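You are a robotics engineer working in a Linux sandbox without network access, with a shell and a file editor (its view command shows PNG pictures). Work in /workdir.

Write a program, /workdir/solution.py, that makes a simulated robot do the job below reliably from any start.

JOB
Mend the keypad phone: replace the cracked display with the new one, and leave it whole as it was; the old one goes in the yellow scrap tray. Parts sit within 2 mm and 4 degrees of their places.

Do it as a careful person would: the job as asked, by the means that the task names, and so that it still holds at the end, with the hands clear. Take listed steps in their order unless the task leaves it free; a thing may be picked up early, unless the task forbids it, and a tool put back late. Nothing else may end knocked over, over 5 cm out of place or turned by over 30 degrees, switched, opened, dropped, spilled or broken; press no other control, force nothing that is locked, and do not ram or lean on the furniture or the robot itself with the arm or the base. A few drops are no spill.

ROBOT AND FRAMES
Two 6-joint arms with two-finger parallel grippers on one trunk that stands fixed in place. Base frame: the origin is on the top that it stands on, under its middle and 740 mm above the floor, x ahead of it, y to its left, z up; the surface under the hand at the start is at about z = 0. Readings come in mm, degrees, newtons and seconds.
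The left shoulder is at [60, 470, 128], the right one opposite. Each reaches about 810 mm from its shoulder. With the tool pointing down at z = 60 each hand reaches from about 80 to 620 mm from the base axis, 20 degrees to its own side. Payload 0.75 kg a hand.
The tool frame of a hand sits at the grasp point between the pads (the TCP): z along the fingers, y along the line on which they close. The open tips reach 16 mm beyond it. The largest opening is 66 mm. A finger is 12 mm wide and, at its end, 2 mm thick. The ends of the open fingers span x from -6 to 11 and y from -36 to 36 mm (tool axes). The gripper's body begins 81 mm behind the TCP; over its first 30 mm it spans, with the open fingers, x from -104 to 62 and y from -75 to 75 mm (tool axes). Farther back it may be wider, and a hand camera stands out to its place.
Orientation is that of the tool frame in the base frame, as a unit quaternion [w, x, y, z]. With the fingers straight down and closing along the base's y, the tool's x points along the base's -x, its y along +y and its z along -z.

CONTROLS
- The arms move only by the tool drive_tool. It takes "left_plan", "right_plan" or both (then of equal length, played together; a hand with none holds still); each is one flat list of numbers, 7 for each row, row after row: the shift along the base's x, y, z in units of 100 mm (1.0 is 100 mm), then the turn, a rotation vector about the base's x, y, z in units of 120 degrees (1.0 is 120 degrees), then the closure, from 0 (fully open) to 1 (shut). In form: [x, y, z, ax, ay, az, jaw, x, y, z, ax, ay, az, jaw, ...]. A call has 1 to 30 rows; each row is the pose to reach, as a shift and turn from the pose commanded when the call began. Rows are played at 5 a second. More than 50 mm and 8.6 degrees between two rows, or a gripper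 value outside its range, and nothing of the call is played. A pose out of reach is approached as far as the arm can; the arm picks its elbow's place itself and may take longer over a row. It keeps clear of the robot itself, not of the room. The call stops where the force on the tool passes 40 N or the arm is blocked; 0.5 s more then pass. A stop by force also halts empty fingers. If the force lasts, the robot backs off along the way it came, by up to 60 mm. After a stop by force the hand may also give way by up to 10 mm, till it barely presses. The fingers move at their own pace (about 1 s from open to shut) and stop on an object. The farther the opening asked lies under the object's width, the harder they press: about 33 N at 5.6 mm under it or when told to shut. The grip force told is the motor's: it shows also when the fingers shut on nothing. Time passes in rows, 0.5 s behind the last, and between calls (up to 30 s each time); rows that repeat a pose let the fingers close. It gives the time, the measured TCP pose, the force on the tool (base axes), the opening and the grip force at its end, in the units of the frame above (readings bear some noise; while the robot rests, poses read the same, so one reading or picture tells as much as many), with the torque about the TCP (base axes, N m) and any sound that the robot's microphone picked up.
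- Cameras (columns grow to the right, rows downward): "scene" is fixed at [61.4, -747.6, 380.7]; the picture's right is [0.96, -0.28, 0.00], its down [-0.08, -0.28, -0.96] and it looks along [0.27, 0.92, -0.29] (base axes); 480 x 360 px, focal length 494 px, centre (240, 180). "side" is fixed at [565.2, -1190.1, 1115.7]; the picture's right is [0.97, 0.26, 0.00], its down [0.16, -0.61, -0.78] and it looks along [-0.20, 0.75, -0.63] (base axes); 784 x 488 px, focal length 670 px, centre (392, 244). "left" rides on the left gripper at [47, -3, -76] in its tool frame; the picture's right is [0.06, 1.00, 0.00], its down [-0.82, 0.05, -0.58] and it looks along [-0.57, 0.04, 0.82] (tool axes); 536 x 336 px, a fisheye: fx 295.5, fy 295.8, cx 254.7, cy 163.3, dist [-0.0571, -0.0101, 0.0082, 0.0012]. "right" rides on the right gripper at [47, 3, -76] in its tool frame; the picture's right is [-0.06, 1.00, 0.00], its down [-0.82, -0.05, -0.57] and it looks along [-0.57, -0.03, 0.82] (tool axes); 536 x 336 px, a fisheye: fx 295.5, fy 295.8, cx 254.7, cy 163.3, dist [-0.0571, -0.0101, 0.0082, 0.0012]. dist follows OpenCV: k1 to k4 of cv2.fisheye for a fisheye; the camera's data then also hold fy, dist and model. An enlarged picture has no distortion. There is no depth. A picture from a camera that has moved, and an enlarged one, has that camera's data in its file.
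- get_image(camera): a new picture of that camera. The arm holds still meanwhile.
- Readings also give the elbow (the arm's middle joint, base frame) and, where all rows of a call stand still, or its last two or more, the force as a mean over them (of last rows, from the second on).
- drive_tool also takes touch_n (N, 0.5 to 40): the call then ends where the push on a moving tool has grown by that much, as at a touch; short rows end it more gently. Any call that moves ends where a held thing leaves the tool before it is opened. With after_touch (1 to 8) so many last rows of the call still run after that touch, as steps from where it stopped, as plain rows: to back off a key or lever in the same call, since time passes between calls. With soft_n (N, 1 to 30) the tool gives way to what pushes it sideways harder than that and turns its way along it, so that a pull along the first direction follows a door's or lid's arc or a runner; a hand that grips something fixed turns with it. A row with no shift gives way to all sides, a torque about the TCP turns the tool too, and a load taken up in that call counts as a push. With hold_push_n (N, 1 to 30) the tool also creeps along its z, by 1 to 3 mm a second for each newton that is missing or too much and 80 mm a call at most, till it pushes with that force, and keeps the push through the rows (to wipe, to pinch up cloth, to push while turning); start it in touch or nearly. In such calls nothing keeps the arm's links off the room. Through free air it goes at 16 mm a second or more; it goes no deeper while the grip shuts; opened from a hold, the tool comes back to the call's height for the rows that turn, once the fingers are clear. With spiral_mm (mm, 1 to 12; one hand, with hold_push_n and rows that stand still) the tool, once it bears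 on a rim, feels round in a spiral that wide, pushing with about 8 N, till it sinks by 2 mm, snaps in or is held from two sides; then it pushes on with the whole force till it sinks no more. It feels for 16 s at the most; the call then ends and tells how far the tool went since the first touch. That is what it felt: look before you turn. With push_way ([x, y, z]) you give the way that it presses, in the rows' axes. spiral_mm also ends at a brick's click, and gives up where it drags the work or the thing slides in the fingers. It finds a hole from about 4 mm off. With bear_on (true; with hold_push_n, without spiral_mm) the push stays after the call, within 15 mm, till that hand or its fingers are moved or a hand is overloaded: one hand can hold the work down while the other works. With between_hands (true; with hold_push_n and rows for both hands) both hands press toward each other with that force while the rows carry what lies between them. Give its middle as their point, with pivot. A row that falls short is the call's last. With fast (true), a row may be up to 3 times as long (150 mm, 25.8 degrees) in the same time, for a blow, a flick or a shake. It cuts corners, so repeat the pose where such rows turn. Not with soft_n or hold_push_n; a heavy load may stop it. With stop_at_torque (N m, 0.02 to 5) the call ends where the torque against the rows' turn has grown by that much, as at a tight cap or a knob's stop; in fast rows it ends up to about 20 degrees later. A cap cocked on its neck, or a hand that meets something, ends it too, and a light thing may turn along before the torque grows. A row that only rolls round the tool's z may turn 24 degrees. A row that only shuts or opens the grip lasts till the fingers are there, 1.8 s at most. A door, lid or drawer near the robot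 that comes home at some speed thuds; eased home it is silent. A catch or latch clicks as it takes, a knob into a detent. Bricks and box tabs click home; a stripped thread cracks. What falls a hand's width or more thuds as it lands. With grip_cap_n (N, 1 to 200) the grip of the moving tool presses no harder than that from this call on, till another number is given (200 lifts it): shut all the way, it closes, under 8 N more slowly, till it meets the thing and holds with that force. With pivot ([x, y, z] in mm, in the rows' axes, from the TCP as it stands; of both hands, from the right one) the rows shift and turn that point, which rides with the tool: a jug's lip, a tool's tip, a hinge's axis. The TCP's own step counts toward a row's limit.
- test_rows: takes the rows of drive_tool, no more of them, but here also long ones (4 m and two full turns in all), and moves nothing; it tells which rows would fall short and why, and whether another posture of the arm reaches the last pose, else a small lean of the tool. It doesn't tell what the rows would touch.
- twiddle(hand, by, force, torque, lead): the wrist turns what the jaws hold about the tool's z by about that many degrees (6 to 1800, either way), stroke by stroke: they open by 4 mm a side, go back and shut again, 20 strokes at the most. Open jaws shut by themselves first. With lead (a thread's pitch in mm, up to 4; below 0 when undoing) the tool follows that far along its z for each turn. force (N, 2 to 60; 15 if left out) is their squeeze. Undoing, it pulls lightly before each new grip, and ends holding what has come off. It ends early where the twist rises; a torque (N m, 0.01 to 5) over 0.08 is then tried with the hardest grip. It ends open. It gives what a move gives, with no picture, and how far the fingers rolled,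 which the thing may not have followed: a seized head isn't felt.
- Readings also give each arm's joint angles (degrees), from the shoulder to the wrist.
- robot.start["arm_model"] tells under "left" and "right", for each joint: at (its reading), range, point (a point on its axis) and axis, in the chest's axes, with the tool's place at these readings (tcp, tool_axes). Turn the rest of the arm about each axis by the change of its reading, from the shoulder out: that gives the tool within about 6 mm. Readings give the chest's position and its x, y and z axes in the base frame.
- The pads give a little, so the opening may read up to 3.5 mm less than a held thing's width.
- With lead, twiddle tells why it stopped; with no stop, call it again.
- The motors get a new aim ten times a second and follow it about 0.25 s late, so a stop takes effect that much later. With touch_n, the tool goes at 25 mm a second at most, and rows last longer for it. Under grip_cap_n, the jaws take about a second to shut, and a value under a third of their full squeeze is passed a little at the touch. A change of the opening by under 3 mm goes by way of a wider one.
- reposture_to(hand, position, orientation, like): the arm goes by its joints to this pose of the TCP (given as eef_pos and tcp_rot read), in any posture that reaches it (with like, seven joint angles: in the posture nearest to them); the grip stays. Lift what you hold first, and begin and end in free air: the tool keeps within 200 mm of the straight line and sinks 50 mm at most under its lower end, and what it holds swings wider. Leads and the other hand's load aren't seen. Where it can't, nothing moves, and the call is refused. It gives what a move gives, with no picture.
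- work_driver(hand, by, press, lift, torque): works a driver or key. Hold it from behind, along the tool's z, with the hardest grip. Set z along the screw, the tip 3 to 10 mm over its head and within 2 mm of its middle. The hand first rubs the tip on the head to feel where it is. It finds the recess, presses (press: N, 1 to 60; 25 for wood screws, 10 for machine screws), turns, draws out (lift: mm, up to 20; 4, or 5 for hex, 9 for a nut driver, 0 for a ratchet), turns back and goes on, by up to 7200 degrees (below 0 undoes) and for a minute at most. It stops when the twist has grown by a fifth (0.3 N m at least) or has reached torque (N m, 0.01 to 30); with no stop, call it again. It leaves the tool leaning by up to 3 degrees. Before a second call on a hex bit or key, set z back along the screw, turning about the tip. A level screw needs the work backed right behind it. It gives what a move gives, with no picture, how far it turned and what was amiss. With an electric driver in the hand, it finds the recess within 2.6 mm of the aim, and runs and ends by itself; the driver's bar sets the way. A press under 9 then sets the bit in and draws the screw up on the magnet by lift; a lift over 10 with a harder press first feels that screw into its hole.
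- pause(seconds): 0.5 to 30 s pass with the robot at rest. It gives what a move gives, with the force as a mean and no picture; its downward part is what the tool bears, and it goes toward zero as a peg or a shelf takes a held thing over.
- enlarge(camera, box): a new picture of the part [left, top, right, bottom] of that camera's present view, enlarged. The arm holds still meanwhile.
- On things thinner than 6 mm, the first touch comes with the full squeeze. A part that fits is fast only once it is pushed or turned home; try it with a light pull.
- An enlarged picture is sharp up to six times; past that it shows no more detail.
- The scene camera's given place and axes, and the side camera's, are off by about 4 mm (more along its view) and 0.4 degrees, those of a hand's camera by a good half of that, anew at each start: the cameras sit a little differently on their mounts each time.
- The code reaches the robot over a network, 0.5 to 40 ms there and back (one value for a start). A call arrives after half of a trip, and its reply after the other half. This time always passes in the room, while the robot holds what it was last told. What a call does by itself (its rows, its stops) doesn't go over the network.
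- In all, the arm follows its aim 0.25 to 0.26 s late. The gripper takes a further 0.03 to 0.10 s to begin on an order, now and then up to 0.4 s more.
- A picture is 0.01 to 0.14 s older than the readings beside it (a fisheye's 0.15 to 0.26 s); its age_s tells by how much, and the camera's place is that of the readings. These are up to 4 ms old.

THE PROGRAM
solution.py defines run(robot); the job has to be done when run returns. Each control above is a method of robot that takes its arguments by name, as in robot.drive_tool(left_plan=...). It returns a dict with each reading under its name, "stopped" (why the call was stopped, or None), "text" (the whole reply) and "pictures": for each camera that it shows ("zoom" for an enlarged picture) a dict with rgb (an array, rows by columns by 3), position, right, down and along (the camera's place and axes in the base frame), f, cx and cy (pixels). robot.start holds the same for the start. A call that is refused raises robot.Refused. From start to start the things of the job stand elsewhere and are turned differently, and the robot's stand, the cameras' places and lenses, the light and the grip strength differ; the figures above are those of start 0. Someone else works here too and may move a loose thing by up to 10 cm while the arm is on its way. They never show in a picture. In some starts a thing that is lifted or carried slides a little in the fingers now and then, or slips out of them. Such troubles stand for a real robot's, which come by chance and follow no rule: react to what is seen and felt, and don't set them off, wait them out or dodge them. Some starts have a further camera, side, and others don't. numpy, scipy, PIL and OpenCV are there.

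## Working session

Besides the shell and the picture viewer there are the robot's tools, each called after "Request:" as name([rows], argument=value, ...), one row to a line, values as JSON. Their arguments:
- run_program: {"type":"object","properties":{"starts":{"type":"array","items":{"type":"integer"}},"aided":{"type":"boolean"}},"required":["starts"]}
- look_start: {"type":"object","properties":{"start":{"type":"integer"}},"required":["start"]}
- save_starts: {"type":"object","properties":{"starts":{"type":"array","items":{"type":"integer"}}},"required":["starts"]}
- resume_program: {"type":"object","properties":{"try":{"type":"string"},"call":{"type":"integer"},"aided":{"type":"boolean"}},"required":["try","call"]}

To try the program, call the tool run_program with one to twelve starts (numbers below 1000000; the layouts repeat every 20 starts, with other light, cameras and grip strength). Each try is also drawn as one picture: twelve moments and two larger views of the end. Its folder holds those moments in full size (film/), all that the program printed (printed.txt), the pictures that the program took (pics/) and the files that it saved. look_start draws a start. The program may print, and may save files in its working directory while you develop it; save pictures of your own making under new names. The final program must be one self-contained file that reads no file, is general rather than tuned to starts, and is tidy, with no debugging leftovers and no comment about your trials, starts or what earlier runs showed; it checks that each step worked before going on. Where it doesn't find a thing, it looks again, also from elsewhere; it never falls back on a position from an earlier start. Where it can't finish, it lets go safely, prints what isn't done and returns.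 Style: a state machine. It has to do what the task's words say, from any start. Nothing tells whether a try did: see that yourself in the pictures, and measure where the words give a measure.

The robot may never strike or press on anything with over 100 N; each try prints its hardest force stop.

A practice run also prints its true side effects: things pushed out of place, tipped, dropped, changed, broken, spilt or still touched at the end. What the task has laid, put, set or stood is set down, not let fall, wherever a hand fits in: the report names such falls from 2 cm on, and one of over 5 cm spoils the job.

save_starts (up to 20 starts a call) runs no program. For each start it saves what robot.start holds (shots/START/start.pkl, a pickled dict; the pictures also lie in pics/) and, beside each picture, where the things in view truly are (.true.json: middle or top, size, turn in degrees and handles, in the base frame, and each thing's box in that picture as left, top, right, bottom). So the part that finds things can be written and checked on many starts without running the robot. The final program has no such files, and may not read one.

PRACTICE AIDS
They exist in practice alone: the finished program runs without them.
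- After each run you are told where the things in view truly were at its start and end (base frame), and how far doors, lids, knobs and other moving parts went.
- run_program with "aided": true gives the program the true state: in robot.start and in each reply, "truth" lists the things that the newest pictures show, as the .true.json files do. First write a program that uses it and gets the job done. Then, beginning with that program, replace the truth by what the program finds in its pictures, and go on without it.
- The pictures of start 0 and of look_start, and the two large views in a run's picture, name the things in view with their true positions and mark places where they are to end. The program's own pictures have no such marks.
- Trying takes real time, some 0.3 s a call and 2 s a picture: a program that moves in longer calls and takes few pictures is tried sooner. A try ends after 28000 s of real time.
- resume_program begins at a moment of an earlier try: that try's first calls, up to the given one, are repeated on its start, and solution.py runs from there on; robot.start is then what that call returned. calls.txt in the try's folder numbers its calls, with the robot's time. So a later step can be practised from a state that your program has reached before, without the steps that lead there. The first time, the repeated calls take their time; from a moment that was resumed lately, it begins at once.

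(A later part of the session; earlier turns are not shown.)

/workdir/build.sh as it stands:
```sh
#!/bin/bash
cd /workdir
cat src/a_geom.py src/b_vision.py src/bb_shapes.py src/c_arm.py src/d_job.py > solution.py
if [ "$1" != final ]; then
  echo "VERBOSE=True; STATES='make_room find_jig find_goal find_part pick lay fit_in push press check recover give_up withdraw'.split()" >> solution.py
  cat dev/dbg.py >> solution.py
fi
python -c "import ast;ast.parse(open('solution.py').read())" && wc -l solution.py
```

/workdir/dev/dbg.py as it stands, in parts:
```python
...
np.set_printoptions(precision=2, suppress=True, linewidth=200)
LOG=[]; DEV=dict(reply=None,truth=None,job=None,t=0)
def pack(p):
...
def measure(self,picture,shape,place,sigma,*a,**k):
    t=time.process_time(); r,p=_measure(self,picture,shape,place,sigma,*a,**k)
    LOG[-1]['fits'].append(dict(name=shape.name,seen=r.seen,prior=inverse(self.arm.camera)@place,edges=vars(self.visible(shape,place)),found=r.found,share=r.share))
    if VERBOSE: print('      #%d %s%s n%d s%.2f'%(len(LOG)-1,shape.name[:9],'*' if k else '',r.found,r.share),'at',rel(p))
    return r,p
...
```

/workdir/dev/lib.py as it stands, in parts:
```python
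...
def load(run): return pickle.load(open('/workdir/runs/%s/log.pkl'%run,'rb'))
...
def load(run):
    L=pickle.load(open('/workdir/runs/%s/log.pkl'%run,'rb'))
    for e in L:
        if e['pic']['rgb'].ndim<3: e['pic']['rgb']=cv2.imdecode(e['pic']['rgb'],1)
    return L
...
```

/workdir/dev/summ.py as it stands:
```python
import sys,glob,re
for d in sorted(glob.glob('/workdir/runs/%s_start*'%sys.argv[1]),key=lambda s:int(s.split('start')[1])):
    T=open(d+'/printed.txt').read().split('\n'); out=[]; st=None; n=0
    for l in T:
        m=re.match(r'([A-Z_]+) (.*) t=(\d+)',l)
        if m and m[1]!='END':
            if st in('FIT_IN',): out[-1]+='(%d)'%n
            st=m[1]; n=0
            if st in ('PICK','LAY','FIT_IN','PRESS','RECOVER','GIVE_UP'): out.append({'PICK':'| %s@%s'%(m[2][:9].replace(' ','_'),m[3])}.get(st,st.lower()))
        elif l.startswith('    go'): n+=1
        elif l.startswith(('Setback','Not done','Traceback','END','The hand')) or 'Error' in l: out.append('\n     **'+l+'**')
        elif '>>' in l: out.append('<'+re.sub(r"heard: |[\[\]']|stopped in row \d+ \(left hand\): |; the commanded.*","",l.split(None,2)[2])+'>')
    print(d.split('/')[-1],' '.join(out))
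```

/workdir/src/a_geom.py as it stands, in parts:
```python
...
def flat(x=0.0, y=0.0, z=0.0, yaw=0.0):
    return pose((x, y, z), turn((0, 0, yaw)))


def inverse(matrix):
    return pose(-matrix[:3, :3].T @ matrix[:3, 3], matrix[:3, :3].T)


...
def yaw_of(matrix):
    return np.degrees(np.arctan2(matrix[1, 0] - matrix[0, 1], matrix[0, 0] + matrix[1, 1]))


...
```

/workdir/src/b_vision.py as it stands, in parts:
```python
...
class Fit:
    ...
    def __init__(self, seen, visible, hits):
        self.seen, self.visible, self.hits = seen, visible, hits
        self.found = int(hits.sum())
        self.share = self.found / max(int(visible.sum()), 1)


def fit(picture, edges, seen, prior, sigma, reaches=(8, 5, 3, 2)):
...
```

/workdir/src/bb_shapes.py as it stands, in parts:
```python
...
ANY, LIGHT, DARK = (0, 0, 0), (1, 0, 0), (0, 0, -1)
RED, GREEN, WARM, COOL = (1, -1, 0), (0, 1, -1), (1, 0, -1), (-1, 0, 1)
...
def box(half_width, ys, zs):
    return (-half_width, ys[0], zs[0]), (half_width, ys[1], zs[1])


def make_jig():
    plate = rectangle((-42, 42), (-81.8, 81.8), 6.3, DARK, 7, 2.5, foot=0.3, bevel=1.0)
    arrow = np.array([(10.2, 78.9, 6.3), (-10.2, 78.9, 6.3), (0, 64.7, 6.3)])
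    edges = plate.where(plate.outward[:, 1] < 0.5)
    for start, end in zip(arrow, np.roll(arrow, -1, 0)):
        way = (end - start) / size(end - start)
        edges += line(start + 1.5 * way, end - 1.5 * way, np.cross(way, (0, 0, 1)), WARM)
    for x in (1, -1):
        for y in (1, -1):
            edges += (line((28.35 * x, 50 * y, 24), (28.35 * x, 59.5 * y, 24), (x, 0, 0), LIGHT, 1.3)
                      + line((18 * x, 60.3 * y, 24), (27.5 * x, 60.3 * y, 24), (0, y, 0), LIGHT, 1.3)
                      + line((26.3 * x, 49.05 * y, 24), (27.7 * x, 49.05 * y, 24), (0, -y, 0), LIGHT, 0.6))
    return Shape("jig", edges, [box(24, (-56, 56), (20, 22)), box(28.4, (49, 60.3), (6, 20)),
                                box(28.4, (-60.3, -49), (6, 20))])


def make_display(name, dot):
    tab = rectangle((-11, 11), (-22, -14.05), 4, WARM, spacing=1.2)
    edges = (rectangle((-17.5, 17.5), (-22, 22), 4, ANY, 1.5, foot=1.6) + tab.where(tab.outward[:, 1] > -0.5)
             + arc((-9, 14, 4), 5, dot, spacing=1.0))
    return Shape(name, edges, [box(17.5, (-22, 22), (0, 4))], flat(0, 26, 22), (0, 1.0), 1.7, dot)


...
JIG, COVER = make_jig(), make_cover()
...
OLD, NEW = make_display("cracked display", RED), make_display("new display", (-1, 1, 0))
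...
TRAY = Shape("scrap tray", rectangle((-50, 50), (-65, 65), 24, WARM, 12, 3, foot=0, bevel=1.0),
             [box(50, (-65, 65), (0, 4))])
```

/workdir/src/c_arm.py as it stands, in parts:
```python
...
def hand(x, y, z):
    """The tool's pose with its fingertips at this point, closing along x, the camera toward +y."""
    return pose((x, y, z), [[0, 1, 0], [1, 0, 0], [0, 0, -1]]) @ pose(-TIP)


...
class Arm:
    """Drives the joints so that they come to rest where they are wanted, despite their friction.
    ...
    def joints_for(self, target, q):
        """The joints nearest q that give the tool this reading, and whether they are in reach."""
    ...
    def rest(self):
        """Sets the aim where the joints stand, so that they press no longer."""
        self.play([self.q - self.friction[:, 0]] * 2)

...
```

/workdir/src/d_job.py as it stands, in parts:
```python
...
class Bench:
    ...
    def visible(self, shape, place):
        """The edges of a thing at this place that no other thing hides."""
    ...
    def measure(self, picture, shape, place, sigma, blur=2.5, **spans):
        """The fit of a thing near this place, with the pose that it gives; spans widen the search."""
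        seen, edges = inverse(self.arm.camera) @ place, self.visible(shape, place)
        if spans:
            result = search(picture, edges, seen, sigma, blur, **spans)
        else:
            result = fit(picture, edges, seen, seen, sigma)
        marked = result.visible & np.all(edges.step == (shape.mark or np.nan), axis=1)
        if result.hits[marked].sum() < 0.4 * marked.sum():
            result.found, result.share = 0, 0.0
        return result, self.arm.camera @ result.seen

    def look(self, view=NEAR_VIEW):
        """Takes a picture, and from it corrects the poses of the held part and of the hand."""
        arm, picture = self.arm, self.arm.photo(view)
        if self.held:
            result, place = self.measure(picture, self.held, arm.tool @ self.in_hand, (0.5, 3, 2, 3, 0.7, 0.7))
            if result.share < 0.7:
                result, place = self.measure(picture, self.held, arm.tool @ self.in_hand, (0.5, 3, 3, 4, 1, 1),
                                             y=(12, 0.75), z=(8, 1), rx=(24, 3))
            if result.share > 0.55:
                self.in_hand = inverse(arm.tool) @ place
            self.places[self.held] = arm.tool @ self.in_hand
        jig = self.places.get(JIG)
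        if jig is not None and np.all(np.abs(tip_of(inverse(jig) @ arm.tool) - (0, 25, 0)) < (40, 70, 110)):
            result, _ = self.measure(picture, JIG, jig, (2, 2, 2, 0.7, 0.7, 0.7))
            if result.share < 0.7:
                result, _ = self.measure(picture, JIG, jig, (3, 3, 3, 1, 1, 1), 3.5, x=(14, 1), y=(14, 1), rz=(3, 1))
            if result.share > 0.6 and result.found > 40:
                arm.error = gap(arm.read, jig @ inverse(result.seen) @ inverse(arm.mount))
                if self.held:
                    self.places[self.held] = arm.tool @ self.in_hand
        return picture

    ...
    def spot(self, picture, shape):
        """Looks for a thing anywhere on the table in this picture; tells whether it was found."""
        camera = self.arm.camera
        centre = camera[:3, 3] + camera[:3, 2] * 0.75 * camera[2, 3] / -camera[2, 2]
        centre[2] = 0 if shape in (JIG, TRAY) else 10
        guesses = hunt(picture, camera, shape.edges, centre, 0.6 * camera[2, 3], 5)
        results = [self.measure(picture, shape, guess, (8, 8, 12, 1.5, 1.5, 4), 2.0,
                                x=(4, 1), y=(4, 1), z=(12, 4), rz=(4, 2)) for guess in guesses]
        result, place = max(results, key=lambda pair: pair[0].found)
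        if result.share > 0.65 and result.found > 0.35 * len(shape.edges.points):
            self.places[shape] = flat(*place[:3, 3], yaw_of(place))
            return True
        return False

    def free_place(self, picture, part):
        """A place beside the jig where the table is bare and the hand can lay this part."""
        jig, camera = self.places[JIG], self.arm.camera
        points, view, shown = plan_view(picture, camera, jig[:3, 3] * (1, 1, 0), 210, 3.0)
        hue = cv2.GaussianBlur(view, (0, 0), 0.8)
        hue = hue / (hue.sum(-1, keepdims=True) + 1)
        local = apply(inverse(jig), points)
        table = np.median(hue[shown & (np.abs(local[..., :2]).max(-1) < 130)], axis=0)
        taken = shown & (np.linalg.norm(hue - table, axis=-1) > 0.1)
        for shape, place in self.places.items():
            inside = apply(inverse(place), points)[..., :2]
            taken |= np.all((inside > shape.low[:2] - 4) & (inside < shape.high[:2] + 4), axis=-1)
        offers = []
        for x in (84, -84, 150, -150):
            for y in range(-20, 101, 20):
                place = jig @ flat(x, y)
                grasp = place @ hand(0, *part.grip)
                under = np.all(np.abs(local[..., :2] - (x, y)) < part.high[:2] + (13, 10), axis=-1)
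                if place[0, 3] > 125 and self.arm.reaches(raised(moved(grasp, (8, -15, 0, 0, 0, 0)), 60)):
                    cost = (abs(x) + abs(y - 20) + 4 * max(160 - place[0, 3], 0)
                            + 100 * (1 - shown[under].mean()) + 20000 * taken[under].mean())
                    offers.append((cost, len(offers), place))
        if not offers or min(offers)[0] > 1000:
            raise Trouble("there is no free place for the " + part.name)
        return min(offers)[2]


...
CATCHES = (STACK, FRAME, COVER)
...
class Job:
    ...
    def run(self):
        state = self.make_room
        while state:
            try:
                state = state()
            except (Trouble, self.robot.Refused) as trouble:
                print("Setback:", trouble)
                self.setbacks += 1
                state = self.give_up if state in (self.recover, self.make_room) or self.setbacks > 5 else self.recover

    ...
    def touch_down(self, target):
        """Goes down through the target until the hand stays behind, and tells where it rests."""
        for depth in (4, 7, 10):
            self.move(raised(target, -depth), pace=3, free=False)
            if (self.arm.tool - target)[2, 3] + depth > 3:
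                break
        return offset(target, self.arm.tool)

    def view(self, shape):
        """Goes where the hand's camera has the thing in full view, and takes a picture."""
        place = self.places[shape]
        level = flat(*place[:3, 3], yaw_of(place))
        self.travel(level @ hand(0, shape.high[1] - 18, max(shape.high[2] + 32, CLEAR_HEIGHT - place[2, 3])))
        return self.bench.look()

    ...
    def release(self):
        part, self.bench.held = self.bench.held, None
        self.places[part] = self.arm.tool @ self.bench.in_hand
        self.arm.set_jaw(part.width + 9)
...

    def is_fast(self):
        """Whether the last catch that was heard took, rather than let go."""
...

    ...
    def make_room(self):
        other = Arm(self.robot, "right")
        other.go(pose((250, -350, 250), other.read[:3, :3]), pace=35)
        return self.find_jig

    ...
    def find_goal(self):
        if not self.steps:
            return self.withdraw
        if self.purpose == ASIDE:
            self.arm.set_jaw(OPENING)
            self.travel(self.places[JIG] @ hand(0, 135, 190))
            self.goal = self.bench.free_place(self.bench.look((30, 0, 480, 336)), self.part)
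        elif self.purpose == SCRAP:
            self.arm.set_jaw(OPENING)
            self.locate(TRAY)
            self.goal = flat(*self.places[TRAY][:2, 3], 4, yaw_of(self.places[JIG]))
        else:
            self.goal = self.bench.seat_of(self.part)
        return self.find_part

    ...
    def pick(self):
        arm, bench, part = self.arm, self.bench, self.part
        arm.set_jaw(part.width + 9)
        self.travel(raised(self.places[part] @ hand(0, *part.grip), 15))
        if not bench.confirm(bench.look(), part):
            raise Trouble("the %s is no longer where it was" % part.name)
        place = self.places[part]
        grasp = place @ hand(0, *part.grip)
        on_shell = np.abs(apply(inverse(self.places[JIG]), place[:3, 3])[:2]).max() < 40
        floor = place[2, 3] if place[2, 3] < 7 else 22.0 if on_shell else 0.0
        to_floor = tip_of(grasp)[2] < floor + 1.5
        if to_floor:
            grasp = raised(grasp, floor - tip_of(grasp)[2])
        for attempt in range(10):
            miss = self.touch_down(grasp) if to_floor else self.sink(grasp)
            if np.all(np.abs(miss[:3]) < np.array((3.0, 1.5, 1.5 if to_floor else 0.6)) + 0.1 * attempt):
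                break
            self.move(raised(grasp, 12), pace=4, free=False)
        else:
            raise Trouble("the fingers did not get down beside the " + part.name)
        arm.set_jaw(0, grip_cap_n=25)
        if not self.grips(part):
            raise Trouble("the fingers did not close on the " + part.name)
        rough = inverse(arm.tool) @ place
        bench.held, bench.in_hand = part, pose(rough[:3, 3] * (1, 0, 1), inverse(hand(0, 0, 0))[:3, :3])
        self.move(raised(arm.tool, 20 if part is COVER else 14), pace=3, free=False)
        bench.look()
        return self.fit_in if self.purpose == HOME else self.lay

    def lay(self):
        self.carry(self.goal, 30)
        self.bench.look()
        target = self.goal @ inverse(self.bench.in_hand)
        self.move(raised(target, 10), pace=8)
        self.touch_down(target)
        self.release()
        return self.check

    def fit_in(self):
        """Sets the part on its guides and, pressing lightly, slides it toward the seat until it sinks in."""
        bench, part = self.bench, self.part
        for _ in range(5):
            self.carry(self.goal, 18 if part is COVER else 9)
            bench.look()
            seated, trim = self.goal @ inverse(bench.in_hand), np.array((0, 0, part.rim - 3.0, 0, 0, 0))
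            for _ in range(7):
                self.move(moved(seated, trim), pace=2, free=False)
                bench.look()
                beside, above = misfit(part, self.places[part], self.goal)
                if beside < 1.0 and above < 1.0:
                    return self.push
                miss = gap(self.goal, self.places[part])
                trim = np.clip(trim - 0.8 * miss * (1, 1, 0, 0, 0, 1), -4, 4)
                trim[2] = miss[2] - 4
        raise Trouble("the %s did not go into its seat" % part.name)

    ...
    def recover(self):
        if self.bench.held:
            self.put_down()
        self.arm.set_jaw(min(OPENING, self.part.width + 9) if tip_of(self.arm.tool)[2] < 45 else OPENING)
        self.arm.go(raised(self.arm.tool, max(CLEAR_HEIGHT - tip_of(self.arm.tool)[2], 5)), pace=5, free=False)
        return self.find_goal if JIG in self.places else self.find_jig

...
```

View /workdir/v/a.png

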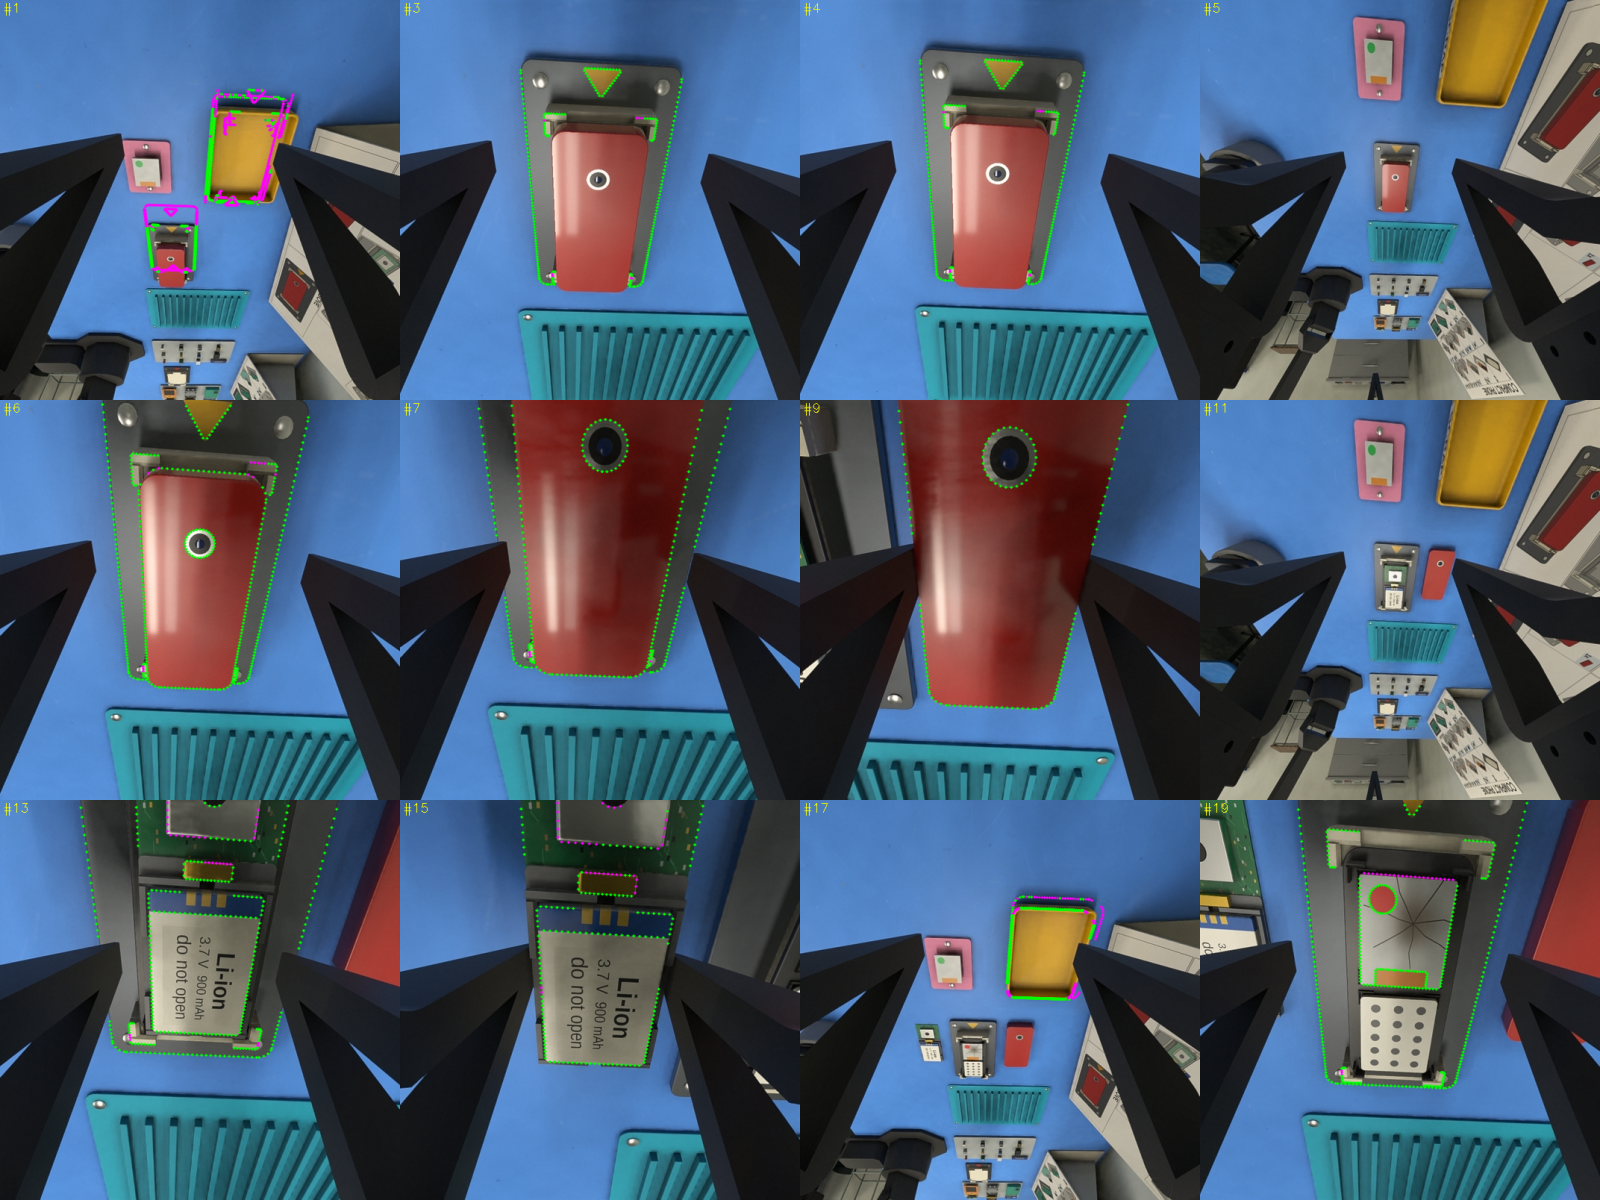

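```bash
cd /workdir && cp -r src src_020 && python - <<'E'
import re
def sub(f,a,b,n=1):
    s=open(f).read(); assert s.count(a)>=1,(f,a); open(f,'w').write(s.replace(a,b) if n==0 else s.replace(a,b,n))
S='src/bb_shapes.py'; J='src/d_job.py'; V='src/b_vision.py'
sub(S,"box(28.4, (-60.3, -49), (6, 20))])","box(28.4, (-60.3, -49), (6, 20))], mark=WARM)")
sub(S,"4, ANY, 1.5, foot=1.6)","4, ANY, 1.5)")
sub(V,"        self.share = self.found / max(int(visible.sum()), 1)\n","        self.share = self.found / max(int(visible.sum()), 1)\n        self.marks = 0\n")
sub(J,"""        if result.hits[marked].sum() < 0.4 * marked.sum():
""","""        result.marks = int(result.hits[marked].sum())
        if result.marks < 0.4 * marked.sum() - 3:
""")
sub(J,"""            result, _ = self.measure(picture, JIG, jig, (2, 2, 2, 0.7, 0.7, 0.7))
""","""            result, _ = self.measure(picture, JIG, jig, (2, 2, 2, 0.7, 0.7, 0.7), x=(5, 0.5), y=(3, 0.5))
""")
sub(J,"""        results = [self.measure(picture, shape, guess, (8, 8, 12, 1.5, 1.5, 4), 2.0,
                                x=(4, 1), y=(4, 1), z=(12, 4), rz=(4, 2)) for guess in guesses]
        result, place = max(results, key=lambda pair: pair[0].found)
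        if result.share > 0.65 and result.found > 0.35 * len(shape.edges.points):
""","""        results = [self.measure(picture, shape, guess @ flat(yaw=yaw), (8, 8, 12, 1.5, 1.5, 4), 2.0,
                                x=(4, 1), y=(4, 1), z=(12, 4), rz=(4, 2)) for guess in guesses for yaw in (0, 180)]
        result, place = max(results, key=lambda pair: pair[0].found)
        marked = shape.mark is None or result.marks > 8
        if marked and result.share > 0.65 and result.found > 0.35 * len(shape.edges.points):
""")
sub(J,"level = flat(*place[:3, 3], yaw_of(place))\n","level = flat(*place[:3, 3], yaw_of(self.places[JIG] if shape is TRAY else place))\n")
sub(J,"(250, -350, 250)","(320, -330, 250)")
sub(J,"floor = place[2, 3] if place[2, 3] < 7 else 22.0 if on_shell else 0.0","floor = place[2, 3] if place[2, 3] < 7 or (on_shell and part in (OLD, NEW)) else -20.0")
sub(J,"""        self.touch_down(target)
        self.release()
""","""        self.touch_down(target)
        self.arm.rest()
        self.release()
""")
sub(J,"""            for _ in range(7):
""","""            for _ in range(7 if part in CATCHES else 4):
""")
sub(J,"if beside < 1.0 and above < 1.0:","if beside < 0.8 and above < 2.0 or max(beside, above) < 1.0 or (part in CATCHES and self.is_fast()):")
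sub(J,"""            self.goal = self.bench.free_place(self.bench.look((30, 0, 480, 336)), self.part)
""","""            picture = self.bench.look((30, 0, 480, 336))
            self.goal = self.bench.free_place(picture, self.part)
""")
sub(J,"""        jig, camera = self.places[JIG], self.arm.camera
        points, view""","""        jig, camera = self.places[JIG], self.arm.camera
        result, _ = self.measure(picture, JIG, jig, (4, 4, 4, 0.5, 0.5, 1), 2.0, x=(16, 1.5), y=(16, 1.5), z=(8, 4))
        if result.share > 0.5:
            camera = jig @ inverse(result.seen)
        points, view""")
sub(J,"        return self.find_goal if JIG in self.places else self.find_jig","        return self.find_goal if OLD in self.places or len(self.steps) < 6 else self.find_jig")
sub(J,"self.setbacks > 5","self.setbacks > 1")
D='dev/dbg.py'
sub(D,"LOG=[]; DEV=","""import builtins
_F=open('log.txt','w')
def print(*a):
    builtins.print(*a,file=_F); _F.flush()
    if str(a[0]).startswith(('Not done','END','Traceback')): builtins.print(*a)
LOG=[]; DEV=""")
sub('dev/summ.py',"'/printed.txt'","'/log.txt'")
E
./build.sh; python - <<'E'
import pickle
exec(open('/workdir/dev/lib.py').read())
class R: start=pickle.load(open('/workdir/shots/0/start.pkl','rb'))
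a=Arm(R,'left'); print(a.limits)
for p in [(263,-20),(179,0),(347,0),(233,170),(368,195),(420,295),(397,100),(130,50),(313,-70)]:
    ok=[]
    for sg in (1,-1):
        q=a.q; last=None
        for y in range(0,270,5):
            q,r=a.joints_for(flat(*p,0,sg*y)@hand(0,0,20),q)
            if not r: break
            last=sg*y
        ok.append(last)
    print(p,ok)
E
```

```text
1126 solution.py
[[-175.  175.]
 [-104.   70.]
 [   2.  178.]
 [-175.  175.]
 [-105.  126.]
 [-175.  175.]]
(263, -20) [190, -145]
(179, 0) [185, -155]
(347, 0) [200, -140]
(233, 170) [200, -140]
(368, 195) [220, -120]
(420, 295) [235, -105]
(397, 100) [210, -125]
(130, 50) [180, -160]
(313, -70) [None, None]
```

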